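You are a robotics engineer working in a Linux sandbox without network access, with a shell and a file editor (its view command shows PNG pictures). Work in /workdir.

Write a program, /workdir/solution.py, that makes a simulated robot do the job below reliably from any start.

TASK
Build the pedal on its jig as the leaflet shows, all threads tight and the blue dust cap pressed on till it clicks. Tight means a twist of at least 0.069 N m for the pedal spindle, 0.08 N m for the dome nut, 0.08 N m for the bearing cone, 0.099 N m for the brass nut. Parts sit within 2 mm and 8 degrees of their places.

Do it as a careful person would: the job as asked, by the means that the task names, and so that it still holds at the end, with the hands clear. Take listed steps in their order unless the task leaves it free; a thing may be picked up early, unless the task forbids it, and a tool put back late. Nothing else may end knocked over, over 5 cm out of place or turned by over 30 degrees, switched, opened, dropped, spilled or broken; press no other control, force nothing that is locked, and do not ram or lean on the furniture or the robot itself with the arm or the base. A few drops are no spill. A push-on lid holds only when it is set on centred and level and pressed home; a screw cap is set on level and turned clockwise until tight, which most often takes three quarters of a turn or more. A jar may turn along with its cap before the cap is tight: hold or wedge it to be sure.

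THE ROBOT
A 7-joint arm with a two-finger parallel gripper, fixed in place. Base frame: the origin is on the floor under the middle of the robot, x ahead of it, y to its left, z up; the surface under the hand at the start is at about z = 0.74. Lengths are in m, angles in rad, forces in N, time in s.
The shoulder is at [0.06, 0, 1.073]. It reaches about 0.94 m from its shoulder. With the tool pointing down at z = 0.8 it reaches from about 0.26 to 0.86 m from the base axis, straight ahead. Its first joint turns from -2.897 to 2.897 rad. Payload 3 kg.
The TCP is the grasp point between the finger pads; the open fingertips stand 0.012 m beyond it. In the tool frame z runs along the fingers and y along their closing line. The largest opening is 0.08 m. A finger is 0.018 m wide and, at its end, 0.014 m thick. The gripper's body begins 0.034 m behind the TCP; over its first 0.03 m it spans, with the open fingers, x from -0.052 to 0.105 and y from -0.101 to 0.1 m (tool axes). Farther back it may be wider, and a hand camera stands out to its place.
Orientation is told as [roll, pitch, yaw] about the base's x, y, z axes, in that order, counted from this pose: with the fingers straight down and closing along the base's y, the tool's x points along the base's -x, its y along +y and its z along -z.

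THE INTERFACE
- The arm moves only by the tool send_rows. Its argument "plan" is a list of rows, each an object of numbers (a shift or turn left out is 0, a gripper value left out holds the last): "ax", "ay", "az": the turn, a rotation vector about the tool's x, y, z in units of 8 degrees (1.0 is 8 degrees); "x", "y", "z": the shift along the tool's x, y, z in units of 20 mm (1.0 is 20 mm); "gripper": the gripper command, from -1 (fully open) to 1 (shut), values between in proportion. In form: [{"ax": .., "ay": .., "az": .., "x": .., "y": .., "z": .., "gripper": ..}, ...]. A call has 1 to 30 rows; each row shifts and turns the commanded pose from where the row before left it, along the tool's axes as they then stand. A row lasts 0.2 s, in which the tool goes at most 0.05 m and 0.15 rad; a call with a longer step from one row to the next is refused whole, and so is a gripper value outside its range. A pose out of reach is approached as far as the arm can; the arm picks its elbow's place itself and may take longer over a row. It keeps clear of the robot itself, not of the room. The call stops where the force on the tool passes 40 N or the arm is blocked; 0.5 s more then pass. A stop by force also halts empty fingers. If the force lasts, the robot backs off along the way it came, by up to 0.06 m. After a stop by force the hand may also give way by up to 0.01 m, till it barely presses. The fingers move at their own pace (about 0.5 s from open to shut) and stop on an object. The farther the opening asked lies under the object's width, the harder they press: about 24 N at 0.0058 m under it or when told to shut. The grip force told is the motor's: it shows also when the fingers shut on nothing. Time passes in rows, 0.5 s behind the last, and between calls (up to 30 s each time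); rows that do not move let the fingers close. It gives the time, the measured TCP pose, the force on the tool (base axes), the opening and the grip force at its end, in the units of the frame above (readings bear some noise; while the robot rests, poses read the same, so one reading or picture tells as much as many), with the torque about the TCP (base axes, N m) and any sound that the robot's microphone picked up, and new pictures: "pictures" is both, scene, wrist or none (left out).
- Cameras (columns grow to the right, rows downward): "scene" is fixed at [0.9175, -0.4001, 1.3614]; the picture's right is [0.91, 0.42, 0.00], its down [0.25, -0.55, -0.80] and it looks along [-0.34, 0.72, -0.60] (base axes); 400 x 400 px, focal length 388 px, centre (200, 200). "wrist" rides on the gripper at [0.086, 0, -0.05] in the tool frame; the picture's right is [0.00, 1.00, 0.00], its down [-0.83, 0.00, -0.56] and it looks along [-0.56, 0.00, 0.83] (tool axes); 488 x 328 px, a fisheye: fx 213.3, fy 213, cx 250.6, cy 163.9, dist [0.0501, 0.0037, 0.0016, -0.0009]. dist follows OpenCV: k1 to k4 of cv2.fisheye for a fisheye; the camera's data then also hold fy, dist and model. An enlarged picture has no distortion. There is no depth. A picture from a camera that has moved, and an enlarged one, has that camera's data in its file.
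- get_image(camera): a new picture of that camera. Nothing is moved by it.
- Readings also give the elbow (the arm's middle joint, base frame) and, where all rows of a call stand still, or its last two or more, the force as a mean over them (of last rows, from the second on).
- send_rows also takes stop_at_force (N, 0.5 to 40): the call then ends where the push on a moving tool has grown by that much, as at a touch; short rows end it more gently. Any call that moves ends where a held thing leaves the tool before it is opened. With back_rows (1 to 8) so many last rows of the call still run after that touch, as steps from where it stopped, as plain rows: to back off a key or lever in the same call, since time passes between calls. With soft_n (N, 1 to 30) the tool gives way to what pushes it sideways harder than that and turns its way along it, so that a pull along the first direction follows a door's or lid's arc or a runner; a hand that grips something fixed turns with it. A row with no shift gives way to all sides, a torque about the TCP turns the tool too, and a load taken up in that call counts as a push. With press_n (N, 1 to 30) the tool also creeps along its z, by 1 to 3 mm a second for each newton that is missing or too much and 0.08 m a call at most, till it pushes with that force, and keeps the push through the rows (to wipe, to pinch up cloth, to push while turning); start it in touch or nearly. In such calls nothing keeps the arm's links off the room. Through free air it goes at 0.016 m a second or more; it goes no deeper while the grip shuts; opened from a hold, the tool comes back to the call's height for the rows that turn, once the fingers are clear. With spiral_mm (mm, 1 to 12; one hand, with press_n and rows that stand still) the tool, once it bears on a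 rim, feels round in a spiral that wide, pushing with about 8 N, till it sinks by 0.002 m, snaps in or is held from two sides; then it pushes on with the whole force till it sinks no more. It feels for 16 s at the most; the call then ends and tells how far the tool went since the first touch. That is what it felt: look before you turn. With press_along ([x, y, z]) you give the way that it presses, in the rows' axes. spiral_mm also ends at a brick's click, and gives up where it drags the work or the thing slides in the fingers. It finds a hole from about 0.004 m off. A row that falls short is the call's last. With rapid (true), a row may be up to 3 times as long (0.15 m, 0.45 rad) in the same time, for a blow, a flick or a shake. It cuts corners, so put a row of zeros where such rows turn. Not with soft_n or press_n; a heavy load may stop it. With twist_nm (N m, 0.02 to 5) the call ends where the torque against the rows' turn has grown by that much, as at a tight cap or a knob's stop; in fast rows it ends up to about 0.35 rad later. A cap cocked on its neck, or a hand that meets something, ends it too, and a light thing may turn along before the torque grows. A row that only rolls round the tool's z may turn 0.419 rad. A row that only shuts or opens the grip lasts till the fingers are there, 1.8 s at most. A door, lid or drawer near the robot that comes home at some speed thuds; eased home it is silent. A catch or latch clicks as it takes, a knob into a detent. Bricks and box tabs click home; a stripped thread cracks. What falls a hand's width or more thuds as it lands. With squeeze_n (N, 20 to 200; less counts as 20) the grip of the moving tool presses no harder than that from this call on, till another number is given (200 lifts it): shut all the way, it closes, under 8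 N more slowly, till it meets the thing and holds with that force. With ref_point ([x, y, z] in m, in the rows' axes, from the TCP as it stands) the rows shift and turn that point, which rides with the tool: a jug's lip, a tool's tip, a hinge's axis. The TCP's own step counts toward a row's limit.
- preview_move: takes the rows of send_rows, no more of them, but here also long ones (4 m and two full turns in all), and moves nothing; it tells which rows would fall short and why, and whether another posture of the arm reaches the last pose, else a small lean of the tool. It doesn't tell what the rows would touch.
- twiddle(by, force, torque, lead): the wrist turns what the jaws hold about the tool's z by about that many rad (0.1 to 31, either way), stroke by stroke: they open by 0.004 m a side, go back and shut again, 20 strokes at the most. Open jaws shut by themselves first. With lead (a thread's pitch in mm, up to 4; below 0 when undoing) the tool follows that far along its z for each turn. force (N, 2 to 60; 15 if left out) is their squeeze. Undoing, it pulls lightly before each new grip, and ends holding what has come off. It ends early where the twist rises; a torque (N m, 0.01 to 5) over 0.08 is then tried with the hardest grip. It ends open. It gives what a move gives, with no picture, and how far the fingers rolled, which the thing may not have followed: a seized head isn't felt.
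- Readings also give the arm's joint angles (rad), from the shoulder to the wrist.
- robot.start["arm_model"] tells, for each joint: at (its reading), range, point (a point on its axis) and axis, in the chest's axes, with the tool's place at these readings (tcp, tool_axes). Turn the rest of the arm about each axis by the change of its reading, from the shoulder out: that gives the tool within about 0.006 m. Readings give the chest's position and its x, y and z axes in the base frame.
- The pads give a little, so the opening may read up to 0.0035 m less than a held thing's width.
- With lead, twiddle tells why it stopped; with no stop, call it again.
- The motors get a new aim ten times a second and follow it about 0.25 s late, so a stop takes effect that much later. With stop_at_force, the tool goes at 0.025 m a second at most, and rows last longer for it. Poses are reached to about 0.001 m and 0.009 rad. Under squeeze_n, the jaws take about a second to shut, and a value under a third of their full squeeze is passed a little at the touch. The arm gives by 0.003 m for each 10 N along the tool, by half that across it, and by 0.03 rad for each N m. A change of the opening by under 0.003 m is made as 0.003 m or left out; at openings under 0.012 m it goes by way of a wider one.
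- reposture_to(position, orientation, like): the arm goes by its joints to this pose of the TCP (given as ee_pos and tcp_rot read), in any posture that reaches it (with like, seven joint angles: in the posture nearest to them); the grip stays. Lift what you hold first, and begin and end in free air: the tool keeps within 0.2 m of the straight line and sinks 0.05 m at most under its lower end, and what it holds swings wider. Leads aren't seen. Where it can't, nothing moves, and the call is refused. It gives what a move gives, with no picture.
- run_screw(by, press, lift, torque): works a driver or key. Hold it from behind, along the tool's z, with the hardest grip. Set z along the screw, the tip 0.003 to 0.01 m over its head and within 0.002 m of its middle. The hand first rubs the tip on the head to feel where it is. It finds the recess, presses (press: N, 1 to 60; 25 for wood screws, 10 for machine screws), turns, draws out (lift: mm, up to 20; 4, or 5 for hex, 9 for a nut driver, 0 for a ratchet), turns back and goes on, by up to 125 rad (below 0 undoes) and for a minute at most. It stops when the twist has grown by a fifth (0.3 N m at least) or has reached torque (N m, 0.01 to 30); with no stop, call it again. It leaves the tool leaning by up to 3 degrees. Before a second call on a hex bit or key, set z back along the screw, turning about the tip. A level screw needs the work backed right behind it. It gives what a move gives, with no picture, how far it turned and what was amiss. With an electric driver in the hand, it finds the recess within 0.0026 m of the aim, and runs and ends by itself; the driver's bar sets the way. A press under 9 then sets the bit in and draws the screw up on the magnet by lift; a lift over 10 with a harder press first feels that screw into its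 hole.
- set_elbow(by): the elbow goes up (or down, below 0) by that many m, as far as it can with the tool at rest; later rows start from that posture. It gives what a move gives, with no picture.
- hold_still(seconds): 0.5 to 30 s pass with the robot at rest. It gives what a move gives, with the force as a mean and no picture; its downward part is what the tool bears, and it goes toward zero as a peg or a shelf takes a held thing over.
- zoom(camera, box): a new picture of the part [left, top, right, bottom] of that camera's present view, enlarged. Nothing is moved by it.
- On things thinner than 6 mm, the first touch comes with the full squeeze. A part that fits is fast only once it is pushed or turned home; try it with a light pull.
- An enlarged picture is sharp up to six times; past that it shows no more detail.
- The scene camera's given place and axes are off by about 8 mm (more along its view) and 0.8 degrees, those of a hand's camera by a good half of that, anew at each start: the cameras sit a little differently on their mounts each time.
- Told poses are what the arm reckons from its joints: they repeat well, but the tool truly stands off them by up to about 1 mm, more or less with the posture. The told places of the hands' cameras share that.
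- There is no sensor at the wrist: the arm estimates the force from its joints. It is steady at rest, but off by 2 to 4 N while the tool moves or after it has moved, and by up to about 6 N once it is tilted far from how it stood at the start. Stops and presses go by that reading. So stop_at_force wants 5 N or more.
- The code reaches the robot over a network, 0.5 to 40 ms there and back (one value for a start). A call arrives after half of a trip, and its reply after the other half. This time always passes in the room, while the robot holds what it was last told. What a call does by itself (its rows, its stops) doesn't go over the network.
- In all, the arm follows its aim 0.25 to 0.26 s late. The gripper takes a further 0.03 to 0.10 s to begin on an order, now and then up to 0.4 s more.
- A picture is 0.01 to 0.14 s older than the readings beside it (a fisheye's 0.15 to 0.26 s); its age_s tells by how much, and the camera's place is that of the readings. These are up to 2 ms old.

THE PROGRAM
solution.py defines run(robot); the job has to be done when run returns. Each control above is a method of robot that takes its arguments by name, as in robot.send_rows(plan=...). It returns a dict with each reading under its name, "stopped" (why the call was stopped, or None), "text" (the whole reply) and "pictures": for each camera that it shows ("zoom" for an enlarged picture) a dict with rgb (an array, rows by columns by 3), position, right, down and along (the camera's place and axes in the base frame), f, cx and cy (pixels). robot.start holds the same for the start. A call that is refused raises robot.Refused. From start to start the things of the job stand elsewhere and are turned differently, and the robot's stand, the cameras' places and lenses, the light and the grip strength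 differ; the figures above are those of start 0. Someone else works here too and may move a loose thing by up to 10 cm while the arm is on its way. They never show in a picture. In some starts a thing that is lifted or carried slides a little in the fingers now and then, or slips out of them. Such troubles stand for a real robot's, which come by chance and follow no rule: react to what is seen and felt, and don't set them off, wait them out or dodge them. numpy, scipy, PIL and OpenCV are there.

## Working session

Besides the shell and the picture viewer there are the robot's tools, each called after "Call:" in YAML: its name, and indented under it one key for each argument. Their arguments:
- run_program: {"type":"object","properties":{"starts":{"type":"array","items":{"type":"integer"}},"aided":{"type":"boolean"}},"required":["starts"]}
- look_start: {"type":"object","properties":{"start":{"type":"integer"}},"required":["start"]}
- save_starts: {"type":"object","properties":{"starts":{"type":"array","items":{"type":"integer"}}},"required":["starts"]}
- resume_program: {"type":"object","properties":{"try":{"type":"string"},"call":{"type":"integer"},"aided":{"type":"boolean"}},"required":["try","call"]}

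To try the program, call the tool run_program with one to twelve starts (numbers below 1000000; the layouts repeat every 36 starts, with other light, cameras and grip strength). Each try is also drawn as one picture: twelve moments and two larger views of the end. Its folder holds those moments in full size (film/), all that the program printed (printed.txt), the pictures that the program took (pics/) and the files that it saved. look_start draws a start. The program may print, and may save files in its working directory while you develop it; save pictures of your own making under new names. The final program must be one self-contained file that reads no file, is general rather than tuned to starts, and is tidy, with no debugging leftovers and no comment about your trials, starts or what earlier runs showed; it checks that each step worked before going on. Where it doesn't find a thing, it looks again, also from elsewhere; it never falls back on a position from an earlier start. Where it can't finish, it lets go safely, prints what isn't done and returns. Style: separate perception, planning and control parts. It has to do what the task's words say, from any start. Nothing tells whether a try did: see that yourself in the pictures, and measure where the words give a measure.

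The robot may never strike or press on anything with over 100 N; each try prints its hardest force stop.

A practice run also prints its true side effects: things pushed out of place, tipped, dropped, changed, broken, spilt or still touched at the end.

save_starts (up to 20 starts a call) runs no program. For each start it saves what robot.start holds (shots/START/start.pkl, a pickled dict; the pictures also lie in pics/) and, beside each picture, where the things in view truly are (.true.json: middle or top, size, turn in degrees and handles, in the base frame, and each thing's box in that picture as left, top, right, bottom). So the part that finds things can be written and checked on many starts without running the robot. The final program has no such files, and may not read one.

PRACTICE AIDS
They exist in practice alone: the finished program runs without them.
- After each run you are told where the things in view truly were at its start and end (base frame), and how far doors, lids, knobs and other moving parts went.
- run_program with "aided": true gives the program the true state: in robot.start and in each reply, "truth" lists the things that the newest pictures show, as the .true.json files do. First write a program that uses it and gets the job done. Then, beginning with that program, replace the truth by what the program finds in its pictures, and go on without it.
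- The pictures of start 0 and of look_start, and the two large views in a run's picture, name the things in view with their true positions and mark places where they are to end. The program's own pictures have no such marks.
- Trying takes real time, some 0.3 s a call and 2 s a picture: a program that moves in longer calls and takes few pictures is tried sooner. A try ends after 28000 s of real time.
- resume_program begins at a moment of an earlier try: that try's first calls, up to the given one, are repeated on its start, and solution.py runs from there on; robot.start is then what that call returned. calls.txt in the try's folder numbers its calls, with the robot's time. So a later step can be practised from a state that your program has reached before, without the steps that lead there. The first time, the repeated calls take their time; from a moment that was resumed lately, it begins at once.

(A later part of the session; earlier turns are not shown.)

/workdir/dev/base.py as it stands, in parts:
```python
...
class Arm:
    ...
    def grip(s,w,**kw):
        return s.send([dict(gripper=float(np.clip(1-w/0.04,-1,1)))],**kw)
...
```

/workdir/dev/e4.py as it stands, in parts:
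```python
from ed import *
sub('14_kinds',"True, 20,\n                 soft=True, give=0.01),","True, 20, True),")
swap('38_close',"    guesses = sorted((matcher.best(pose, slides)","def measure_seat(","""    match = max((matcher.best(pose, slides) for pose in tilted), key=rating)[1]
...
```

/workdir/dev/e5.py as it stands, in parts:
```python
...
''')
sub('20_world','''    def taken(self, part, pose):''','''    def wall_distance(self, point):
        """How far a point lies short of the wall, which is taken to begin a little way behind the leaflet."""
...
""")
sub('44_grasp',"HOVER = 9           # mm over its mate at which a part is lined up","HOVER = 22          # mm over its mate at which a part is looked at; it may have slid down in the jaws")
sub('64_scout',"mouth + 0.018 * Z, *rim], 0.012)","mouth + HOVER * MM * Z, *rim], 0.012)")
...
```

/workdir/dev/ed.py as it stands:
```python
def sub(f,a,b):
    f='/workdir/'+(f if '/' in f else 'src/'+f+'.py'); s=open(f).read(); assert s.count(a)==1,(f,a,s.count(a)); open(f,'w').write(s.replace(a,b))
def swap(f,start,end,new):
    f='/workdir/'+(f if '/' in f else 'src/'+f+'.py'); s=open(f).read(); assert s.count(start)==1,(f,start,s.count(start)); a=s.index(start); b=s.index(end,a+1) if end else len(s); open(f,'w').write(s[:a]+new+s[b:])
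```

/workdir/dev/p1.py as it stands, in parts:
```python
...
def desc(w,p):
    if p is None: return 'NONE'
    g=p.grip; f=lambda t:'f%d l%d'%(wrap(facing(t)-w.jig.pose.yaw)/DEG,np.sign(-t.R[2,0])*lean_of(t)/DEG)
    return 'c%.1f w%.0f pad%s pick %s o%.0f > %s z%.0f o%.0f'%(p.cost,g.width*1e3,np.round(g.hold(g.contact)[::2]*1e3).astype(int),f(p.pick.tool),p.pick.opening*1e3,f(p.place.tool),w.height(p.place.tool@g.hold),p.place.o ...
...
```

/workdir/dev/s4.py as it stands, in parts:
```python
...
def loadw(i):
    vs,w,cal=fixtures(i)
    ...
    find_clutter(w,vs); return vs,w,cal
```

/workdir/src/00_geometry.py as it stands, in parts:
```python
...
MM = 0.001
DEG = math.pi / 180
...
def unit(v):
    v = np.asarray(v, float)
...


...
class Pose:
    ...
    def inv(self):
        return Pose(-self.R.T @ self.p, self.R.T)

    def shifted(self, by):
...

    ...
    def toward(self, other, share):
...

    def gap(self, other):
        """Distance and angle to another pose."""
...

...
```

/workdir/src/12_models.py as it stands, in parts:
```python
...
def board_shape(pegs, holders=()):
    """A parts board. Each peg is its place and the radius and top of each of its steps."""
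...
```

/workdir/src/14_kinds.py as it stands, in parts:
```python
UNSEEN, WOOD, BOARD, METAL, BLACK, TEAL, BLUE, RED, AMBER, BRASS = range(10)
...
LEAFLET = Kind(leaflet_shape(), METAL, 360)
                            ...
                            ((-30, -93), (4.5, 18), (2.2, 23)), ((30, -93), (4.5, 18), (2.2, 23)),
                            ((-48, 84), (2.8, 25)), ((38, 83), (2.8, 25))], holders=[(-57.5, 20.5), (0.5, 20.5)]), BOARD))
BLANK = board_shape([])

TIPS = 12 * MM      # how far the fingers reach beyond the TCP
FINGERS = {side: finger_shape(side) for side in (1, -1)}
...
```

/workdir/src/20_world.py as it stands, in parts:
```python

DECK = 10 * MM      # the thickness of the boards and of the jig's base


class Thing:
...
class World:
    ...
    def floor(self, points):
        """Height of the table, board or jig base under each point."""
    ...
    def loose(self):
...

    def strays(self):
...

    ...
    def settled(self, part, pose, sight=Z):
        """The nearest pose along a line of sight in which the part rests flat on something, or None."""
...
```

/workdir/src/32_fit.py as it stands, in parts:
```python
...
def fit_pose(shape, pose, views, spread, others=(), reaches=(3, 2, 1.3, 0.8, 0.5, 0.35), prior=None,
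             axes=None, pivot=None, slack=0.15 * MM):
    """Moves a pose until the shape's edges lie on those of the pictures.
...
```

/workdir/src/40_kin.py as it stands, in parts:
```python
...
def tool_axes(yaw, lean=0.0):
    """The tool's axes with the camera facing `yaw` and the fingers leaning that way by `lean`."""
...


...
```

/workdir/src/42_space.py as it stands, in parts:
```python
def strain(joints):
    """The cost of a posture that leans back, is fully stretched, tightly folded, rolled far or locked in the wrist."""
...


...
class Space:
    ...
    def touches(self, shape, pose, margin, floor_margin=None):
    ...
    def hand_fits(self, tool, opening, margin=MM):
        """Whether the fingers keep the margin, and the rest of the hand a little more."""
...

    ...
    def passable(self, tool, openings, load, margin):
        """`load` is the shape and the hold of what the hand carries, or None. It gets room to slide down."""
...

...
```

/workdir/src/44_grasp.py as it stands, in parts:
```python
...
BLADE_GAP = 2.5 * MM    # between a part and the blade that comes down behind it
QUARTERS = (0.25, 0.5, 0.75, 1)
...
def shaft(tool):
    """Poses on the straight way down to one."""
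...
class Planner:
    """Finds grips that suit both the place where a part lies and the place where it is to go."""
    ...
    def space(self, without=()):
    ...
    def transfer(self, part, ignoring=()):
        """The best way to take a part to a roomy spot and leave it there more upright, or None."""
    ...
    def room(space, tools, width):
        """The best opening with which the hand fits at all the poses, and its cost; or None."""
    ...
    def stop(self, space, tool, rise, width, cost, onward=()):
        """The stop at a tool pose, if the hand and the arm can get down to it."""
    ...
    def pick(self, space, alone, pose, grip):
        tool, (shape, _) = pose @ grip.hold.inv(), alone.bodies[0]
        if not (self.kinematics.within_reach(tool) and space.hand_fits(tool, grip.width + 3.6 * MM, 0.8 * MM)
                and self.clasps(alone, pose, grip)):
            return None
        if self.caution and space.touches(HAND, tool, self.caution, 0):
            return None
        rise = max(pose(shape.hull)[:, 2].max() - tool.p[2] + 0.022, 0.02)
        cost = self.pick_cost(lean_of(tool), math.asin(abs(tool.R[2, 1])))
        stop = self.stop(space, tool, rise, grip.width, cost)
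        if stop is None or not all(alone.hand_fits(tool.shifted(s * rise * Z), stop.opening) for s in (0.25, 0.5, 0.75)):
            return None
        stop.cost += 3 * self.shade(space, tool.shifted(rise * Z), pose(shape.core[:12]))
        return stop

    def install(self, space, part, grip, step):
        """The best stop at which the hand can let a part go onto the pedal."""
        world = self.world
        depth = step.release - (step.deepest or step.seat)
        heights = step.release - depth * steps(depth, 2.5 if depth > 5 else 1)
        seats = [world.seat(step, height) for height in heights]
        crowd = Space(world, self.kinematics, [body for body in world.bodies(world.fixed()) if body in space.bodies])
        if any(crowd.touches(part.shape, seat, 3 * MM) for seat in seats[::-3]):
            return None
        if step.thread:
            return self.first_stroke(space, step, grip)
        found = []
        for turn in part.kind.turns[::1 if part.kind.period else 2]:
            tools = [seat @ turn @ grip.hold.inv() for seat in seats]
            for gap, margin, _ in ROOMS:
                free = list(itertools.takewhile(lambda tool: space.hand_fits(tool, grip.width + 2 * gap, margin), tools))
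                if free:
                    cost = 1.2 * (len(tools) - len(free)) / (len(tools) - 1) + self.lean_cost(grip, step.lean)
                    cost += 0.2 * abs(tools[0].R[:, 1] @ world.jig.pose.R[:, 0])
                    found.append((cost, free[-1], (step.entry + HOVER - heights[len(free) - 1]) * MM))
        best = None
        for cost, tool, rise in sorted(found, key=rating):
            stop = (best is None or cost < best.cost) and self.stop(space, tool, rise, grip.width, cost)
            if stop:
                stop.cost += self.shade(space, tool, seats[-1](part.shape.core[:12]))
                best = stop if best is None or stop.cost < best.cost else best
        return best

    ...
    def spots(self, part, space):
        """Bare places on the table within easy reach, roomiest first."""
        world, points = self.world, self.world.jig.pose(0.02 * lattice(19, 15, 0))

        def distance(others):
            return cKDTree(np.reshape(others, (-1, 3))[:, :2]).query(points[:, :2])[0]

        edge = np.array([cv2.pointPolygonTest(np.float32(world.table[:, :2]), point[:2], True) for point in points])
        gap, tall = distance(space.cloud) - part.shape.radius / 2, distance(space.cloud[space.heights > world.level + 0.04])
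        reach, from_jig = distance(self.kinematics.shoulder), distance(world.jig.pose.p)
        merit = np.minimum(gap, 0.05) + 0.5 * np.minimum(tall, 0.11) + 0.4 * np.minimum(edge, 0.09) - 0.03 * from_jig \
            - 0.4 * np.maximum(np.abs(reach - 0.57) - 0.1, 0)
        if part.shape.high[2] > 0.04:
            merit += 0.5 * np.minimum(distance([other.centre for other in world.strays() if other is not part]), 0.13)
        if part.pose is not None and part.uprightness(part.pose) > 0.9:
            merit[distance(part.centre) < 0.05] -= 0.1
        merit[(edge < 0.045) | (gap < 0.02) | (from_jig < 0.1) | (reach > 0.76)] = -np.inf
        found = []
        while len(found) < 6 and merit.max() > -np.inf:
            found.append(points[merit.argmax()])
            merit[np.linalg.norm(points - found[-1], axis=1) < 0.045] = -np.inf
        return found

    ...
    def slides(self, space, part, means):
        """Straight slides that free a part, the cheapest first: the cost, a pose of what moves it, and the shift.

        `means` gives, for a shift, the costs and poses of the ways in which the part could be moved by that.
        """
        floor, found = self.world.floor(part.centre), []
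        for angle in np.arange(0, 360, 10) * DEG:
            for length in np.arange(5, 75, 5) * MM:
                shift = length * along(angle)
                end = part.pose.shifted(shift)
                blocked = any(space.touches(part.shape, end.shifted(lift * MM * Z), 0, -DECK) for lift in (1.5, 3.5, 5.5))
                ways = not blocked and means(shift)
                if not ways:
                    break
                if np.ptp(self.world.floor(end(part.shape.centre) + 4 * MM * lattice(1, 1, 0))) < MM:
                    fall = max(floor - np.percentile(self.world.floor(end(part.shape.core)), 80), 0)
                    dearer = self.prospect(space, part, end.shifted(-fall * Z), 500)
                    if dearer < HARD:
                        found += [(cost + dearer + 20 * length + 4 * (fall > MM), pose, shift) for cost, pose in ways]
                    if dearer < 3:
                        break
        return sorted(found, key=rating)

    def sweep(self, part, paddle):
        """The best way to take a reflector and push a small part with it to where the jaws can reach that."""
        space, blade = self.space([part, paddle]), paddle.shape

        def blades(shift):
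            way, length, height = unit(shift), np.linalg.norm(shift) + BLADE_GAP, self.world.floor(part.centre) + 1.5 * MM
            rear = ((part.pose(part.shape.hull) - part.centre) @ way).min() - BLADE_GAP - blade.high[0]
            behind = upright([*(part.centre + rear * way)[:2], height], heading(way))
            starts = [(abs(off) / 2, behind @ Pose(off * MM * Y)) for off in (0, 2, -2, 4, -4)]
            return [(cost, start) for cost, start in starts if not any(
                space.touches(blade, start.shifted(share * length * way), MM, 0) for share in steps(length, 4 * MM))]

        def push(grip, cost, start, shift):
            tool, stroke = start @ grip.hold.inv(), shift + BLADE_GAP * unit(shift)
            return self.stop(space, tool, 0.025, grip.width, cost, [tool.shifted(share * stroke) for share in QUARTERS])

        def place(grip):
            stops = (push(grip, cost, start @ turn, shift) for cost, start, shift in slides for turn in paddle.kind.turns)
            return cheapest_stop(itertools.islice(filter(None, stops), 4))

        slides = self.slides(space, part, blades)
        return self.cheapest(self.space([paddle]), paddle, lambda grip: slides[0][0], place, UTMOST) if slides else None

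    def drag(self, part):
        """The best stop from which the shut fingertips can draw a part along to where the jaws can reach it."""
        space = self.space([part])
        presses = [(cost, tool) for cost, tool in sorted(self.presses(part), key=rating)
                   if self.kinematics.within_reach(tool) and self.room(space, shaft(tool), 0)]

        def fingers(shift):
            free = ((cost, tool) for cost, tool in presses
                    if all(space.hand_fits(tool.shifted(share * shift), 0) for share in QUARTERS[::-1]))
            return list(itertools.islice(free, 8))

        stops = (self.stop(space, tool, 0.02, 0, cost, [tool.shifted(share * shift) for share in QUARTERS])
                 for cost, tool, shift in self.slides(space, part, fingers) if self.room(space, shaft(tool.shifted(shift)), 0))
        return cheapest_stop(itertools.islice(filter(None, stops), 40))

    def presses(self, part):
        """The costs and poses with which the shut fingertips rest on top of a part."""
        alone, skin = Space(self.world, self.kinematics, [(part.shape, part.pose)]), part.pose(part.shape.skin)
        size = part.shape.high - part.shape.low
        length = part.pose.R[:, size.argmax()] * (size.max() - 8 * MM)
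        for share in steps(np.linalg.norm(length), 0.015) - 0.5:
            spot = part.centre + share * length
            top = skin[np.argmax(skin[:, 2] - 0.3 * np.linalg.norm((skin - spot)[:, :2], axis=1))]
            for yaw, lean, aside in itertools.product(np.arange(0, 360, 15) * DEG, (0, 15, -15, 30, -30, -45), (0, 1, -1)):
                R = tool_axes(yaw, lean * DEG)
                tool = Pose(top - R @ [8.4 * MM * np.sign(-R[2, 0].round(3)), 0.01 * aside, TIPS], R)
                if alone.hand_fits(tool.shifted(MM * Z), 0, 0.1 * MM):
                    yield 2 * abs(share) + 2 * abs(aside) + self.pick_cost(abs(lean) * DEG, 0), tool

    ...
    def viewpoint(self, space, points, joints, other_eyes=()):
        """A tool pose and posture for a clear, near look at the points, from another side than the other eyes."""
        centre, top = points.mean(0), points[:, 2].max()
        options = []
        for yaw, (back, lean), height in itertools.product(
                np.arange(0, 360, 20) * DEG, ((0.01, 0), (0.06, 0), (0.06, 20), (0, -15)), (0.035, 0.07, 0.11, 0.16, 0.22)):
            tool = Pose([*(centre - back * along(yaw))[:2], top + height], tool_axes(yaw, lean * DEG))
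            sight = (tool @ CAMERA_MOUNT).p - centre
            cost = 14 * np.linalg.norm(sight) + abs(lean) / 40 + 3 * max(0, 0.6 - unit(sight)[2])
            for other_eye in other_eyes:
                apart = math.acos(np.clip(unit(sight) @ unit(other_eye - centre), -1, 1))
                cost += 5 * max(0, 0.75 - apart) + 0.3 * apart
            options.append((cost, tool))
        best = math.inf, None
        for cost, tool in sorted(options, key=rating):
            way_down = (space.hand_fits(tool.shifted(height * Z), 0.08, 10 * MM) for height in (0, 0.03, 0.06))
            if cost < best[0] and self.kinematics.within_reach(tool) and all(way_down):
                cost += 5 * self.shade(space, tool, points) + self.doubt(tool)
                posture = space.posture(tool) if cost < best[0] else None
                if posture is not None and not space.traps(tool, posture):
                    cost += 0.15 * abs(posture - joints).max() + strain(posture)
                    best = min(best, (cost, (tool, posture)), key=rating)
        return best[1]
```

```bash
cd /workdir && cat src/00_geometry.py src/40_kin.py src/42_space.py; sed -n 55,58p src/36_bench.py
```

```text
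"""Builds the block pedal on its jig.

The file has four parts: models (shapes of the parts, the fixtures and the hand), perception
(model-based vision with the wrist camera), planning (kinematics, clearance, grasps) and
control (motions and the steps of the leaflet).
"""
import contextlib
import copy
import functools
import itertools
import math
import operator
from dataclasses import dataclass

import cv2
import numpy as np
from scipy.spatial import ConvexHull, cKDTree
from scipy.spatial.transform import Rotation

MM = 0.001
DEG = math.pi / 180
X, Y, Z = np.eye(3)
rating = operator.itemgetter(0)     # sorts tuples that begin with a score or a cost


def unit(v):
    v = np.asarray(v, float)
    return v / np.maximum(np.linalg.norm(v, axis=-1, keepdims=True), 1e-12)


def wrap(angle, period=2 * math.pi):
    return (angle + period / 2) % period - period / 2


def rot(vector):
    """Rotation matrix of a rotation vector."""
    return cv2.Rodrigues(np.asarray(vector, float))[0]


def rotvec(matrix):
    return Rotation.from_matrix(matrix).as_rotvec()


def turn_onto(a, b):
    """The shortest rotation that takes direction a to direction b."""
    a, b = unit(a), unit(b)
    axis = np.cross(a, b)
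    if np.linalg.norm(axis) < 1e-9:
        axis = np.cross(a, X if abs(a[0]) < 0.9 else Y)
    return rot(unit(axis) * math.atan2(np.linalg.norm(np.cross(a, b)), a @ b))


def heading(v):
    return math.atan2(v[1], v[0])


def along(angle):
    return np.array([math.cos(angle), math.sin(angle), 0.0])


class Pose:
    """A rigid transform; `a @ b` chains two and `a(points)` maps points."""

    def __init__(self, p=(0, 0, 0), R=None):
        self.p = np.array(p, float)
        self.R = np.eye(3) if R is None else np.array(R, float)

    def __matmul__(self, other):
        return Pose(self.R @ other.p + self.p, self.R @ other.R)

    def __call__(self, points):
        return np.asarray(points) @ self.R.T + self.p

    def inv(self):
        return Pose(-self.R.T @ self.p, self.R.T)

    def shifted(self, by):
        return Pose(self.p + by, self.R)

    def turned(self, vector, about=None):
        """Turned by a rotation vector (outer axes) about a point, by default its origin."""
        about = self.p if about is None else about
        R = rot(vector)
        return Pose(about + R @ (self.p - about), R @ self.R)

    def toward(self, other, share):
        return Pose(self.p + share * (other.p - self.p), self.R @ rot(share * rotvec(self.R.T @ other.R)))

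    def gap(self, other):
        """Distance and angle to another pose."""
        return np.linalg.norm(self.p - other.p), np.linalg.norm(rotvec(self.R.T @ other.R))

    @property
    def yaw(self):
        return heading(self.R[:, 0])

    @property
    def tilt(self):
        return math.acos(np.clip(self.R[2, 2], -1, 1))


def upright(p, yaw=0.0):
    return Pose(p, rot(yaw * Z))


def between(start, end, step, turn):
    """Poses on the straight way to `end`, at most `step` and `turn` apart."""
    distance, angle = start.gap(end)
    n = max(1, math.ceil(max(distance / step, angle / turn) - 1e-9))
    return [start.toward(end, (i + 1) / n) for i in range(n)]

# ----------------------------------------------------------------------------------------------
# Planning
# ----------------------------------------------------------------------------------------------

DOWN = np.diag([-1.0, 1.0, -1.0])


def tool_axes(yaw, lean=0.0):
    """The tool's axes with the camera facing `yaw` and the fingers leaning that way by `lean`."""
    return rot(yaw * Z) @ rot(-lean * Y) @ DOWN


def facing(tool):
    """The heading in which the hand's camera looks."""
    return heading(np.cross(tool.R[:, 1], Z))


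class Kinematics:
    def __init__(self, start):
        model = start['arm_model']
        chest = Pose(start['chest position'], np.array(start['chest axes'], float).T)
        self.zero = np.array(model['at'], float)
        self.low, self.high = (np.array(model['range'], float) + [0.06, -0.06]).T
        self.low[3] = max(self.low[3], 0.56)
        self.points = chest(np.array(model['point'], float))
        self.directions = unit(np.array(model['axis'], float)) @ chest.R.T
        self.tool = chest @ Pose(model['tcp'], Rotation.from_matrix(np.array(model['tool_axes']).T).as_matrix())
        self.shoulder = self.points[0]

    def chain(self, joints):
        """Point and direction of each joint's axis, and the tool's pose."""
        R, p = np.eye(3), np.zeros(3)
        points, axes = np.empty((7, 3)), np.empty((7, 3))
        for i, angle in enumerate(joints - self.zero):
            points[i], axes[i] = R @ self.points[i] + p, R @ self.directions[i]
            R = R @ rot(self.directions[i] * angle)
            p = points[i] - R @ self.points[i]
        return points, axes, Pose(p, R) @ self.tool

    def axes(self, joints):
        return self.chain(joints)[:2]

    def limbs(self, joints):
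        """Ends and radii of rods that fill the forearm, the bar along its side and the wrist."""
        points, axes, tool = self.chain(joints)
        wrist, back, side = points[5], -axes[4], axes[5]
        return ((wrist + 0.384 * back, wrist + 0.2 * back, 0.068), (wrist + 0.2 * back, wrist, 0.058),
                (wrist + 0.22 * back + 0.025 * side, wrist + 0.085 * side, 0.06),
                (wrist - 0.01 * side, wrist + 0.085 * side, 0.06), (wrist, tool([0, 0, -0.207]), 0.06))

    def solve(self, target, seed, tidy=0.0, rounds=40):
        """Joint angles near the seed that reach the target, or None. `tidy` pulls the elbow upright."""
        q = np.array(seed, float)
        low, high = np.minimum(self.low, q), np.maximum(self.high, q)
        for i in range(rounds):
            points, axes, tool = self.chain(q)
            error = np.r_[target.p - tool.p, 0.3 * cv2.Rodrigues(target.R @ tool.R.T)[0].ravel()]
            pull = np.zeros(7)
            pull[2] = -tidy * q[2] if i < 10 else 0
            if error @ error < 1e-8 and abs(pull[2]) < 0.01:
                return q
            J = np.vstack([np.cross(axes, tool.p - points).T, 0.3 * axes.T])
            for _ in range(3):
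                inverse = J.T @ np.linalg.inv(J @ J.T + 1e-4 * np.eye(6))
                step = inverse @ (error - J @ pull) + pull
                stuck = ((q <= low) & (step < 0)) | ((q >= high) & (step > 0))
                if not stuck.any():
                    break
                J[:, stuck], pull[stuck] = 0, 0
            q = np.clip(q + step * min(1, 0.5 / max(np.abs(step).max(), 1e-9)), low, high)
        return None

    def within_reach(self, target):
        """A quick test that is a little too generous."""
        flange = target.p - 0.207 * target.R[:, 2] - self.shoulder
        axial = flange @ target.R[:, 2]
        return math.hypot(axial, math.sqrt(max(flange @ flange - axial ** 2, 0)) - 0.088) < 0.7185

    def posture(self, target):
        """An elbow-up posture for the target, or None."""
        if not self.within_reach(target):
            return None
        wrist = target.p - 0.207 * target.R[:, 2] - self.shoulder
        bearing, span = heading(wrist), np.clip(np.hypot(*wrist[:2]), 0.35, 0.8)
        lift, bend = np.interp(span, [0.4, 0.6, 0.8], [0.1, 0.55, 1.2]), np.interp(span, [0.4, 0.6, 0.8], [2.5, 1.9, 0.7])
        roll = wrap(bearing - facing(target) + 0.785) - 0.785
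        for swing in (0.0, 0.8, -0.8):
            seed = np.clip([bearing - swing, lift, swing, bend, 0, math.pi - lift - bend, roll], self.low, self.high)
            q = self.solve(target, seed, 0.5 if swing == 0 else 0.0)
            if q is not None:
                return q
        return None

    def raised(self, joints):
        """Postures with the hand upright, high over the bench and rolled alike: at the same bearing and at the first."""
        places = self.chain(joints)[0][5], self.tool.p
        return [np.array([heading(place - self.shoulder), 0, 0, 1.8, 0, math.pi - 1.8, joints[6]]) for place in places]

    def follow(self, joints, poses):
        """The postures in which the arm passes through the poses, or None if it cannot."""
        postures = []
        for pose in poses:
            q = self.solve(pose, joints, rounds=12)
            if q is None or np.abs(q - joints).max() > 0.7:
                return None
            postures.append(q)
            joints = q
        return postures



def strain(joints):
    """The cost of a posture that leans back, is fully stretched, tightly folded, rolled far or locked in the wrist."""
    excess = np.maximum(np.abs(joints[[1, 3, 4, 6]] - [1.0, 1.8, 0, -0.785]) - [1.3, 0.95, 1.6, 2.6], 0).sum()
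    return 3 * (excess + abs(math.sin(joints[4])) * max(0, 1 - abs(joints[5]) / 0.35))


def slowly(poses):
    """Poses a short step apart that lead from the first of the given ones through the others."""
    return [pose for a, b in zip(poses, poses[1:]) for pose in between(a, b, 0.01, 0.13)]


def descent(top, goal):
    """Poses that lead down to the goal, slowly over the last stretch."""
    near = goal.toward(top, min(1, 0.05 / max(top.gap(goal)[0], MM)))
    return between(top, near, 0.03, 0.13) + slowly([near, goal])


class Space:
    """The bench as an obstacle to the hand, the arm and what the hand holds."""

    def __init__(self, world, kinematics, bodies):
        self.world, self.kinematics = world, kinematics
        self.bodies = bodies
        self.ceiling = world.level + 0.45
        cloud = np.vstack([np.zeros((0, 3))] + [pose(shape.skin) for shape, pose in bodies])
        cloud[np.abs(cloud[:, 2] - world.level - DECK) < MM, 2] -= 1.5 * MM    # the floor has a margin of its own
        self.cloud = cloud[np.argsort(cloud[:, 2])]
        self.heights = self.cloud[:, 2].copy()

    def touches(self, shape, pose, margin, floor_margin=None):
        corners = pose(shape.hull)
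        low, high = corners.min(0) - margin, corners.max(0) + margin
        if low[2] < self.world.level + 0.015:
            if (corners[:, 2] - self.world.floor(corners)).min() < (margin if floor_margin is None else floor_margin):
                return True
        near = self.cloud[slice(*np.searchsorted(self.heights, [low[2], high[2]]))]
        near = near[(near[:, 0] > low[0]) & (near[:, 0] < high[0])]
        near = (near[(near[:, 1] > low[1]) & (near[:, 1] < high[1])] - pose.p) @ pose.R
        near = near[((near > shape.low - margin) & (near < shape.high + margin)).all(1)]
        return len(near) > 0 and shape.distance(near).min() < margin

    def hand_fits(self, tool, opening, margin=MM):
        """Whether the fingers keep the margin, and the rest of the hand a little more."""
        floor_margin = margin if margin > 4 * MM else min(0.55 * margin, 0.9 * MM)
        return not (any(self.touches(FINGERS[side], tool @ Pose(side * opening / 2 * Y), margin, floor_margin)
                        for side in FINGERS) or self.touches(HAND, tool, margin + 1.5 * MM))

    def arm_fits(self, joints):
        """Whether the arm clears the things on the bench and the wall, with the elbow not behind its own stand."""
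        if joints[1] < -0.55:
            return False
        for a, b, radius in self.kinematics.limbs(joints):
            if min(self.world.wall_distance(a), self.world.wall_distance(b)) < radius:
                return False
            lowest = min(a[2], b[2]) - radius
            near = self.cloud[np.searchsorted(self.heights, lowest):] - a
            share = np.clip(near @ (b - a) / ((b - a) @ (b - a)), 0, 1)
            if lowest < self.world.level or (np.linalg.norm(near - np.outer(share, b - a), axis=1) < radius).any():
                return False
        return True

    def posture(self, tool):
        """A posture that reaches the pose with the arm clear of everything, or None."""
        joints = self.kinematics.posture(tool)
        return joints if joints is not None and self.arm_fits(joints) else None

    def passable(self, tool, openings, load, margin):
        """`load` is the shape and the hold of what the hand carries, or None. It gets room to slide down."""
        sags = (0, min(1.2 * margin, 0.014)) if load else ()
        return (all(self.hand_fits(tool, opening, margin) for opening in openings)
                and not any(self.touches(load[0], (tool @ load[1]).shifted(-sag * Z), 0.7 * margin) for sag in sags))

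    def route(self, start, joints, goal, goal_joints, openings, load):
        """The poses that lead up, those that lead across as low as is safe, and those that lead down to the goal."""
        turn, change = wrap(facing(goal) - facing(start)), goal_joints - joints
        turn += 2 * math.pi * round((change[0] + change[2] - change[6] - turn) / (2 * math.pi))
        unturned = Pose(goal.p, rot(-turn * Z) @ goal.R)
        distance, angle = start.gap(unturned)
        sweep = np.linalg.norm((goal.p - start.p)[:2]) + 0.12 * (abs(turn) + angle)
        margin = np.clip(0.3 * sweep, MM, 12 * MM)

        def crossing(height, shares):
            rise = np.maximum(height - np.array([start.p[2], goal.p[2]]), 0)
            return [start.toward(unturned, s).turned(s * turn * Z).shifted(rise @ [1 - s, s] * Z) for s in shares]

        for height in np.arange(min(start.p[2], goal.p[2]), max(goal.p[2], start.p[2], self.ceiling) + 0.01, 0.01):
            if all(self.passable(tool, openings, load, margin) for tool in crossing(height, steps(sweep, 0.015))):
                break
        across = crossing(height, steps(max(distance / 0.036, (abs(turn) + angle) / 0.135), 1))
        up = between(start, across[0], 0.03, 1) + across[:1] if height > start.p[2] else []
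        return up, across[1:], across[-1:] + descent(across[-1], goal) if height > goal.p[2] else []

    def ladder(self, pose, joints, openings, load):
        """Poses that lead up from one, each with its posture. They go aside where the joints are at their limits."""
        def rung(goal):
            postures = self.kinematics.follow(joints, [goal])
            return postures and (self.arm_fits(postures[0]) or not self.arm_fits(joints)) and (goal, postures[0])

        def easing():
            asides = [pose.shifted(0.015 * along(angle * DEG)) for angle in range(0, 360, 30)]
            asides += [pose.turned(0.08 * axis) for axis in (X, -X, Y, -Y, Z, -Z)]
            rungs = sorted(filter(None, map(rung, asides)), key=lambda aside: strain(aside[1]))
            return next(((aside, posture) for aside, posture in rungs if strain(posture) < strain(joints) - 0.002 and all(
                self.passable(pose.toward(aside, share), openings, load, 3 * MM) for share in (0.5, 1))), None)

        yield pose, joints
        while pose.p[2] < self.ceiling and (onward := rung(pose.shifted(0.02 * Z)) or easing()):
            pose, joints = onward
            yield onward

    def free(self, a, b, openings, load):
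        """Whether the joints can turn evenly from one posture to another with room to spare."""
        postures = (a + share * (b - a) for share in steps(np.abs(b - a).max(), 0.06))
        return all(self.passable(self.kinematics.chain(posture)[2].shifted(-0.02 * Z), openings, load, 0.025)
                   and self.arm_fits(posture) for posture in postures)

    def exit(self, rungs, openings, load):
        """The number of a ladder's first rung from which the arm can be raised freely, and to what posture; or None."""
        return next(((i, raised) for i, (_, joints) in enumerate(rungs) for raised in self.kinematics.raised(joints)
                     if self.free(joints, raised, openings, load)), None)

    def traps(self, pose, joints):
        """Whether a posture is so strained that the arm could not be raised from it."""
        return strain(joints) > 0 and self.exit(self.ladder(pose, joints, [0.04], None), [0.04], None) is None

    def swing(self, start, joints, goal, goal_joints, openings, load):
        """Poses that lead up, postures through which the joints then turn freely, and poses that lead down; or None."""
        def way(i, j, *postures):
            return [pose for pose, _ in up[:i + 1]], [*postures, down[j][1]], [pose for pose, _ in down[j::-1]]

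        up, down = (list(self.ladder(*end, openings, load)) for end in ((start, joints), (goal, goal_joints)))
        for height in np.arange(max(start.p[2], goal.p[2]), max(start.p[2], goal.p[2], self.ceiling) + 0.02, 0.02):
            i, j = (np.argmin([abs(pose.p[2] - height) for pose, _ in rungs]) for rungs in (up, down))
            if self.free(up[i][1], down[j][1], openings, load):
                return way(i, j)
        exits = [self.exit(rungs, openings, load) for rungs in (up, down)]
        if None in exits:
            return None
        (i, first), (j, second) = exits
        return way(i, j, first, second) if self.free(first, second, openings, load) else None
    if fit < 0.4:
        return None
    return fit_pose(LEAFLET.shape, pose, views, (10, 10, 0.2, 0.05, 0.05, 3), reaches=(10, 8, 6, 4, 3), pivot=np.zeros(3))
```

```bash
cd /workdir && grep -l Traceback runs/03*/log.txt runs/04*/log.txt; cd dev && python3 - <<'E'
from ed import *
sub('14_kinds',"""                            ((-48, 84), (2.8, 25)), ((38, 83), (2.8, 25))], holders=[(-57.5, 20.5), (0.5, 20.5)]), BOARD))
""","""                            ((-48, 84), (2.8, 25)), ((38, 83), (2.8, 25))],
                           holders=[(-57.5, 20.5), (0.5, 20.5)]), BOARD))
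""")
sub('14_kinds',"""BLANK = board_shape([])
""","""BLANK = board_shape([])
DECK = 10 * MM      # the thickness of the boards and of the jig's base
""")
sub('20_world',"""
DECK = 10 * MM      # the thickness of the boards and of the jig's base
""","")
sub('36_bench',"""    return fit_pose(LEAFLET.shape, pose, views, (10, 10, 0.2, 0.05, 0.05, 3), reaches=(10, 8, 6, 4, 3), pivot=np.zeros(3))
""","""    return fit_pose(LEAFLET.shape, pose, views, (10, 10, 0.2, 0.05, 0.05, 3), reaches=(10, 8, 6, 4, 3),
                    pivot=np.zeros(3))
""")
sub('40_kin',"""        lift, bend = np.interp(span, [0.4, 0.6, 0.8], [0.1, 0.55, 1.2]), np.interp(span, [0.4, 0.6, 0.8], [2.5, 1.9, 0.7])
""","""        lift, bend = (np.interp(span, [0.4, 0.6, 0.8], angles) for angles in ([0.1, 0.55, 1.2], [2.5, 1.9, 0.7]))
""")
sub('40_kin','''Postures with the hand upright, high over the bench and rolled alike: at the same bearing and at the first.''','''Postures with the hand upright, high up and rolled alike: at the same bearing and at the first one.''')
sub('42_space',"""            rungs = sorted(filter(None, map(rung, asides)), key=lambda aside: strain(aside[1]))
            return next(((aside, posture) for aside, posture in rungs if strain(posture) < strain(joints) - 0.002 and all(
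                self.passable(pose.toward(aside, share), openings, load, 3 * MM) for share in (0.5, 1))), None)
""","""            for aside, posture in sorted(filter(None, map(rung, asides)), key=lambda found: strain(found[1])):
                clear = (self.passable(pose.toward(aside, share), openings, load, 3 * MM) for share in (0.5, 1))
                if strain(posture) < strain(joints) - 0.002 and all(clear):
                    return aside, posture
            return None
""")
sub('44_grasp',"""        if stop is None or not all(alone.hand_fits(tool.shifted(s * rise * Z), stop.opening) for s in (0.25, 0.5, 0.75)):
            return None
""","""        way_up = (tool.shifted(share * rise * Z) for share in QUARTERS[:3])
        if stop is None or not all(alone.hand_fits(higher, stop.opening) for higher in way_up):
            return None
""")
sub('44_grasp',"""                free = list(itertools.takewhile(lambda tool: space.hand_fits(tool, grip.width + 2 * gap, margin), tools))
""","""                fits = functools.partial(space.hand_fits, opening=grip.width + 2 * gap, margin=margin)
                free = list(itertools.takewhile(fits, tools))
""")
sub('44_grasp',"""        gap, tall = distance(space.cloud) - part.shape.radius / 2, distance(space.cloud[space.heights > world.level + 0.04])
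""","""        gap = distance(space.cloud) - part.shape.radius / 2
        tall = distance(space.cloud[space.heights > world.level + 0.04])
""")
sub('44_grasp',"""                blocked = any(space.touches(part.shape, end.shifted(lift * MM * Z), 0, -DECK) for lift in (1.5, 3.5, 5.5))
                ways = not blocked and means(shift)
""","""                lifted = (end.shifted(height * MM * Z) for height in (1.5, 3.5, 5.5))
                ways = not any(space.touches(part.shape, pose, 0, -DECK) for pose in lifted) and means(shift)
""")
sub('44_grasp',"""        space, blade = self.space([part, paddle]), paddle.shape

        def blades(shift):
            way, length, height = unit(shift), np.linalg.norm(shift) + BLADE_GAP, self.world.floor(part.centre) + 1.5 * MM
""","""        space, blade, turns = self.space([part, paddle]), paddle.shape, paddle.kind.turns
        height = self.world.floor(part.centre) + 1.5 * MM

        def blades(shift):
            way, length = unit(shift), np.linalg.norm(shift) + BLADE_GAP
""")
sub('44_grasp',"for cost, start, shift in slides for turn in paddle.kind.turns)","for cost, start, shift in slides for turn in turns)")
sub('44_grasp',"""                 for cost, tool, shift in self.slides(space, part, fingers) if self.room(space, shaft(tool.shifted(shift)), 0))
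""","""                 for cost, tool, shift in self.slides(space, part, fingers)
                 if self.room(space, shaft(tool.shifted(shift)), 0))
""")
sub('44_grasp',"""            for yaw, lean, aside in itertools.product(np.arange(0, 360, 15) * DEG, (0, 15, -15, 30, -30, -45), (0, 1, -1)):
                R = tool_axes(yaw, lean * DEG)
""","""            for yaw, lean, aside in itertools.product(range(0, 360, 15), (0, 15, -15, 30, -30, -45), (0, 1, -1)):
                R = tool_axes(yaw * DEG, lean * DEG)
""")
sub('44_grasp',"""        options = []
        for yaw, (back, lean), height in itertools.product(
                np.arange(0, 360, 20) * DEG, ((0.01, 0), (0.06, 0), (0.06, 20), (0, -15)), (0.035, 0.07, 0.11, 0.16, 0.22)):
""","""        stances, heights = ((0.01, 0), (0.06, 0), (0.06, 20), (0, -15)), (0.035, 0.07, 0.11, 0.16, 0.22)
        options = []
        for yaw, (back, lean), height in itertools.product(np.arange(0, 360, 20) * DEG, stances, heights):
""")
E
cd ..; cat src/*.py > /tmp/all.py; awk 'length>120' /tmp/all.py; python3 - <<'E'
import re
L=open('/tmp/all.py').read().split('\n')
b=0
for i,l in enumerate(L):
    if not l.strip(): b+=1; continue
    if b>2: print('3+ blanks',i,l)
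    if re.match(r'(class |def |@)',l) and b!=2 and not L[i-1].startswith('@'): print('blank',b,i,l[:50],'|',L[i-1-b][:40])
    b=0
E
cat src/38_close.py; cat dev/d4.py
```

```text
blank 1 115 class Shape: | # --------------------------------------
3+ blanks 558 @dataclass(frozen=True)
blank 3 558 @dataclass(frozen=True) | CAMERA_MOUNT = Pose(np.array([87.55, 0.6
blank 1 777 class View: | # --------------------------------------
3+ blanks 1338 class Chart:
blank 3 1338 class Chart: |     return min((a @ twin).gap(b)[1] for 
3+ blanks 1725 def strain(joints):
blank 3 1725 def strain(joints): |         return postures
blank 1 2360 class Trouble(Exception): | # --------------------------------------
3+ blanks 2500 class Hand:
blank 3 2500 class Hand: |         return 'rose to the torque' in r


FINE = (1.5, 1, 0.7, 0.5, 0.35)     # mm within which edges are sought, round by round
DOUBT = 0.09    # by how much an unexpected pose has to fit better than the expected one


def polish(world, part, pose, views):
    """Refines a part's pose, taking it to rest flat on something unless the views speak against that.

    Gives the likeness, the pose and whether it is plain that the part rests so.
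    """
    others, shape = world.bodies([part]), part.shape
    turn, lift = 0.4 if part.kind.keyed and world.on_peg(part) else 8, 0.8 if len(views) > 1 else 0.1
    free, lead = fit_pose(shape, pose, views, (2, 2, 2, 5, 5, 8), others, FINE), math.inf
    if part.kind.marks:
        pose, lead = likeliest_flip(part.kind.marks, free, views, others)
        free = fit_pose(shape, pose, views, (2, 2, 2, 5, 5, 8), others, FINE)
    results = [(likeness(part.kind, free, views, others)[0] - DOUBT, free, False)]
    for guess in (pose, free):
        flat = world.settled(part, guess, views[-1].pose.p - guess(shape.centre))
        if flat:
            flat = fit_pose(shape, flat, views, (2, 2, lift, 0.2, 0.2, turn), others, FINE)
            results.append((likeness(part.kind, flat, views, others)[0], flat, lead > 11))
    return max(results, key=rating)


def likeliest_flip(marks, pose, views, others):
    """Of the four poses that fill the same box, the one whose marks are best confirmed, and its lead."""
    flips = [pose @ Pose().turned(math.pi * axis, marks.centre) for axis in (0 * X, X, Y, Z)]
    evidence = [sum((edge_hits(view, marks, flip, others)[0] - 0.45).sum() for view in views) for flip in flips]
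    return flips[np.argmax(evidence)], np.diff(sorted(evidence))[-1]


def examine(world, part, views, hints=(), doubts=0):
    """Finds a part in near views of the place where it was, farther off with each doubt; gives what `polish` gives."""
    guesses, found, eye = [part.pose], [part.pose, *hints], views[0].pose.p
    if world.on_peg(part, 0.03):
        found += [world.peg(part), find_on_peg(world, part, views)[1]]
    if not world.on_peg(part):
        guesses += resting_poses(part.kind, eye, unit(part.centre - eye), world)
    match = search(part.kind, views, guesses, (5 + 7 * doubts) * MM, world.bodies([part]))[1]
    found.append(match)
    if not part.kind.reversible:
        turn = math.pi / 2 * match.R[:, 2] if part.kind.marks else math.pi * unit(np.cross(match.R[:, 2], X + Z))
        found.append(world.settled(part, match.turned(turn, match(part.shape.centre))))
    return max((polish(world, part, pose, views) for pose in filter(None, found)), key=rating)


def measure_hold(kind, grip, views, others):
    """How a part sits in the jaws now, given the grip that they had on it."""
    tool, contact, shape = views[0].tool, grip.contact, kind.shape.squeezed(grip.hold.R[1], 1 - kind.give)
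    expected, across = tool @ grip.hold, tool.R[:, 1]
    aside = unit(np.cross(across, expected(contact) - views[0].pose.p))
    away = np.cross(aside, across)

    def fitted(pose, spread):
        pose = fit_pose(shape, pose, views, spread, others, FINE, expected, np.c_[aside, across, away], contact)
        return edge_support(shape, pose, views, others)[0], pose

    firm = fitted(expected, (0.45, 0.15, 0.1, 0.5, 0.3 if kind.soft else 1.2, 0.5))
    matcher = Matcher(kind, views[:1], expected(shape.centre), 0.02, max(MM, shape.radius / 40), others)
    slides = (matcher.step * lattice(int(0.009 / matcher.step), 0, int(0.013 / matcher.step)) + 0.006 * Z) @ tool.R.T
    tilted = [expected.turned(angle * DEG * across, expected(contact)) for angle in range(-45, 46, 3)]
    match = max((matcher.best(pose, slides) for pose in tilted), key=rating)[1]
    guesses = [pose.shifted(depth * MM * away) for pose in (match, firm[1]) for depth in (-2.5, 0, 2.5)]
    guesses += [expected.shifted(slide * MM * tool.R[:, 2]) for slide in range(-3, 22, 3)]
    slid = max((fitted(guess, (4, 0.15, 3, 0.5, 15, 0.5)) for guess in guesses), key=rating)
    return tool.inv() @ (slid if slid[0] > firm[0] + DOUBT * (2 if kind.soft else 1) else firm)[1]


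def measure_seat(world, step, views, others):
    """How well near views show the mouth of a step's mate, and the step's entry pose as it shows there."""
    mate, seat = world.mate(step), world.seat(step, step.entry)
    mouth = mate.pose.inv() @ seat
    start = world.nominal(STEPS[step.mate]) if step.rocks else mate.pose
    play = 1.5 * MM * (lattice(int(2 * step.sway), 1, 0) @ seat.R.T if step.rocks else lattice(0, 0, 0))
    spread = (step.sway, 1, 0.05, 0.3, 0.3, 3 if step.rocks else 0.1)
    starts = [start @ Pose(R=rot(angle * DEG * Z)) for angle in {-step.swivel, 0, step.swivel}]
    fits = [fit_pose(mate.shape, pose.shifted(shift), views, spread, others, FINE, axes=seat.R, pivot=mouth.p)
            for pose in starts for shift in play]
    support, seen = max(((edge_support(mate.shape, pose, views, others)[0], pose) for pose in fits), key=rating)
    seen = (seen if support > LIKELY else start) @ mouth
    return support, upright([*seen.p[:2], seat.p[2]], seen.yaw)


def find_in_line(world, part, step, views, expected):
    """Looks for a part on the line of its seat: upright at about the expected height, unless the views
    speak against that. Gives the likeness and the pose."""
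    kind, shape, others, seat = part.kind, part.shape, world.bodies([part]), world.seat(step, expected)
    yaws = [Pose(R=rot(angle * DEG * Z)) for angle in ((0, 15, 30, 45) if kind.period == 60 else (0,))]

    def fitted(pose, spread):
        pose = fit_pose(shape, pose, views, spread, others, FINE)
        return likeness(kind, pose, views, others)[0], pose

    if step.thread or step.snaps:
        slack = 0.5 if step.rocks and len(views) > 1 else 0.1
        near = [fitted(seat.shifted(rise * MM * Z) @ yaw, (slack, slack, 1.5, 0.3, 0.3, 10))
                for yaw in yaws for rise in (-1, 0, 1)]
    else:
        play = MM * (1.5 * lattice(1, 0, 0) if step.x else 0.8 * lattice(1, 1, 0)) @ seat.R.T
        near = [fitted(seat.shifted(shift), (1, 1, 0.03, *[1 if step.x else 0.1] * 2, 5)) for shift in play]
    span = (step.entry + 3 - step.seat) * MM
    matcher = Matcher(kind, views, world.seat(step)(shape.centre) + span / 2 * Z, span, MM, others)
    bases = [world.seat(step).shifted(share * span * Z) @ yaw for share in steps(span, 8 * MM) for yaw in yaws]
    guesses = sorted((matcher.best(base, MM * lattice(3, 3, 4)) for base in bases), key=rating)[-2:]
    far = [fitted(matcher.climb(*guess, 6 * DEG)[1], (1.5, 1.5, 2, 8, 8, 10)) for guess in guesses]
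    return max(near + [(score - DOUBT, pose) for score, pose in far if world.height(pose) > step.seat - 1], key=rating)
from d3 import *
ims=[]
for a in sys.argv[1:]:
    run,k,n=a.split(':'); run=run.replace('/','_start'); w,pl=getplanner(run,int(k)); c=next(cases(run,ns=[int(n)])); w=c['w']; pl.world=w; part=c['part']; part.pose=c['out']
    t=time.time(); p=pl.transfer(part); print(a,part.name,'covered',w.covered(part,part.pose),desc(w,p),'%.0fs'%(time.time()-t)); ims.append(draw(w,part,a))
    if not p:
        t=time.time(); o=pl.obstacle(part); print('   obstacle',o and o.name,'%.0fs'%(time.time()-t))
        t=time.time(); r=pl.drag(part); print('   drag',r and ('c%.1f'%r.cost,jf(w,r.tool),jf(w,r.onward[-1])),'%.0fs'%(time.time()-t),flush=True)
from mont import mont; mont(ims,cols=5,size=300)
```

```bash
cd /workdir/dev && python3 - <<'E'
import glob,re
F=sorted(glob.glob('/workdir/src/*.py'))
for i,f in enumerate(F):
    s=open(f).read().strip('\n')+'\n'
    s=re.sub(r'\n{4,}','\n\n\n',s)
    s=re.sub(r'(# -{20,}\n)\n(class |def |@)',r'\1\n\n\2',s)
    if i: s='\n\n'+s
    open(f,'w').write(s)
E
cat > p2.py <<'E'
from p1 import *
for i in map(int,sys.argv[1:]):
    vs,w,cal=loadw(i); pl=Planner(w,cal.kinematics)
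    for p in w.parts:
        s=w.settled(p,p.pose)
        if s and s.gap(p.pose)[1]<(20 if p.shape.radius<0.02 else 6 if p.name=='cup plate' else 3)*DEG: p.pose=s
    for p in w.strays():
        if p.name=='dome nut' and not pl.transfer(p,w.loose()):
            pad=next(q for q in w.loose() if q.name=='reflector'); t=time.time(); r=pl.sweep(p,pad); print(i,np.round(w.jig.pose.inv()(p.centre)*1e3),desc(w,r),r and np.round((r.place.onward[-1].p-r.place.tool.p)@w.jig.pose.R*1e3),'%.0fs'%(time.time()-t),flush=True)
E
(OMP_NUM_THREADS=1 timeout 550 python3 p2.py 2 4 7 > /tmp/a.txt 2>&1 &) ; OMP_NUM_THREADS=1 timeout 550 python3 p1.py 6 1 5 8 16 2>&1 | cut -c1-150; cat /tmp/a.txt
```

```text
== 1
  awkward ['block'] 3.3s
   T block tilt 90 c7.6 w25 pad[5 9] pick f89 l30 o35 > f179 l-54 z2 o35 3.1s
  awkward [] 2.9s
   better NONE 1.2s
   total 24 s
== 5
  awkward ['rod plate', 'block', 'dome nut', 'cap'] 0.8s
   T rod plate tilt 100 c24.4 w66 pad[0 4] pick f71 l14 o76 > f-44 l14 z18 o76 2.7s
   T block tilt 90 c8.0 w29 pad[-5  8] pick f106 l-40 o39 > f82 l50 z0 o39 2.4s
   T dome nut tilt 0 c4.5 w11 pad[-5  9] pick f-87 l-20 o21 > f176 l-19 z0 o21 1.0s
   T cap tilt 90 c18.2 w31 pad[0 4] pick f-176 l0 o41 > f176 l0 z16 o41 21.3s
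  awkward ['rod plate', 'cap'] 0.9s
   T rod plate tilt 100 c8.4 w66 pad[-5  8] pick f-44 l-50 o76 > f103 l45 z1 o76 1.0s
   T cap tilt 90 c9.1 w31 pad[0 8] pick f176 l-30 o41 > f55 l35 z7 o37 3.1s
  awkward [] 1.6s
   better c10.3 w28 pad[-4  8] pick f-105 l-50 o38 > f-180 l-50 z58 o34 5.7s
   total 48 s
== 8
  awkward ['rod plate', 'dome nut', 'cap'] 4.8s
   T rod plate tilt 100 c26.7 w66 pad[-4  8] pick f-109 l-25 o72 > f-51 l-25 z18 o76 2.1s
   T dome nut tilt 0 c2.7 w11 pad[-5  8] pick f-115 l-4 o17 > f102 l-4 z0 o21 0.6s
   T cap tilt 175 c25.5 w31 pad[0 8] pick f-105 l22 o41 > f-44 l-54 z21 o41 9.3s
  awkward ['rod plate', 'cap'] 1.6s
   T rod plate tilt 100 c9.8 w66 pad[-5  9] pick f-51 l-40 o76 > f-80 l54 z1 o76 0.7s
   T cap tilt 90 c8.1 w31 pad[0 4] pick f-44 l20 o41 > f-74 l-54 z4 o41 3.6s
  awkward [] 3.9s
   better c10.2 w28 pad[-4  8] pick f-30 l-50 o38 > f-180 l-50 z58 o34 10.2s
   8 reflector tilt 0 c2.7 w4 pad[0 4] pick f98 l9 o14 > f90 l10 z128 o14 3.1s
   total 53 s
Traceback (most recent call last):
  File "/workdir/dev/p1.py", line 16, in <module>
    vs,w,cal=loadw(i); pl=Planner(w,cal.kinematics); print('==',i); T=time.time()
             ~~~~~^^^
  File "/workdir/dev/s4.py", line 22, in loadw
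    vs,w,cal=fixtures(i)
             ~~~~~~~~^^^
  File "/workdir/dev/s4.py", line 8, in fixtures
    vs,w,cal=ready(i); ch=Chart(vs,w.jig.pose.p,0.56); w.table=ch.table(); w.leaflet.pose=find_leaflet(ch,vs); assert find_boards(w,vs); return vs,w,c
             ~~~~~^^^
  File "/workdir/dev/s3.py", line 3, in ready
    d,cal=setup(i); val,p,R=pickle.load(open(f'/workdir/data/c{i}.pkl','rb')); cal.values=val
          ~~~~~^^^
  File "/workdir/dev/s1.py", line 3, in setup
    d=loada(i); st=pickle.load(open(f'/workdir/shots/{i}/start.pkl','rb')); cal=Calibration(Kinematics(st))
  File "/workdir/dev/tr.py", line 8, in loada
    d=pickle.load(open(f'/workdir/data/a{i}.pkl','rb')); out={'rough':d.pop('rough')}
                  ~~~~^^^^^^^^^^^^^^^^^^^^^^^^^^^^^^^^
FileNotFoundError: [Errno 2] No such file or directory: '/workdir/data/a16.pkl'
Traceback (most recent call last):
  File "/workdir/dev/p2.py", line 3, in <module>
    vs,w,cal=loadw(i); pl=Planner(w,cal.kinematics)
             ~~~~~^^^
  File "/workdir/dev/s4.py", line 22, in loadw
    vs,w,cal=fixtures(i)
             ~~~~~~~~^^^
  File "/workdir/dev/s4.py", line 8, in fixtures
    vs,w,cal=ready(i); ch=Chart(vs,w.jig.pose.p,0.56); w.table=ch.table(); w.leaflet.pose=find_leaflet(ch,vs); assert find_boards(w,vs); return vs,w,cal
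             ~~~~~^^^
  File "/workdir/dev/s3.py", line 3, in ready
    d,cal=setup(i); val,p,R=pickle.load(open(f'/workdir/data/c{i}.pkl','rb')); cal.values=val
          ~~~~~^^^
  File "/workdir/dev/s1.py", line 3, in setup
    d=loada(i); st=pickle.load(open(f'/workdir/shots/{i}/start.pkl','rb')); cal=Calibration(Kinematics(st))
  File "/workdir/dev/tr.py", line 8, in loada
    d=pickle.load(open(f'/workdir/data/a{i}.pkl','rb')); out={'rough':d.pop('rough')}
                  ~~~~^^^^^^^^^^^^^^^^^^^^^^^^^^^^^^^^
FileNotFoundError: [Errno 2] No such file or directory: '/workdir/data/a2.pkl'
```

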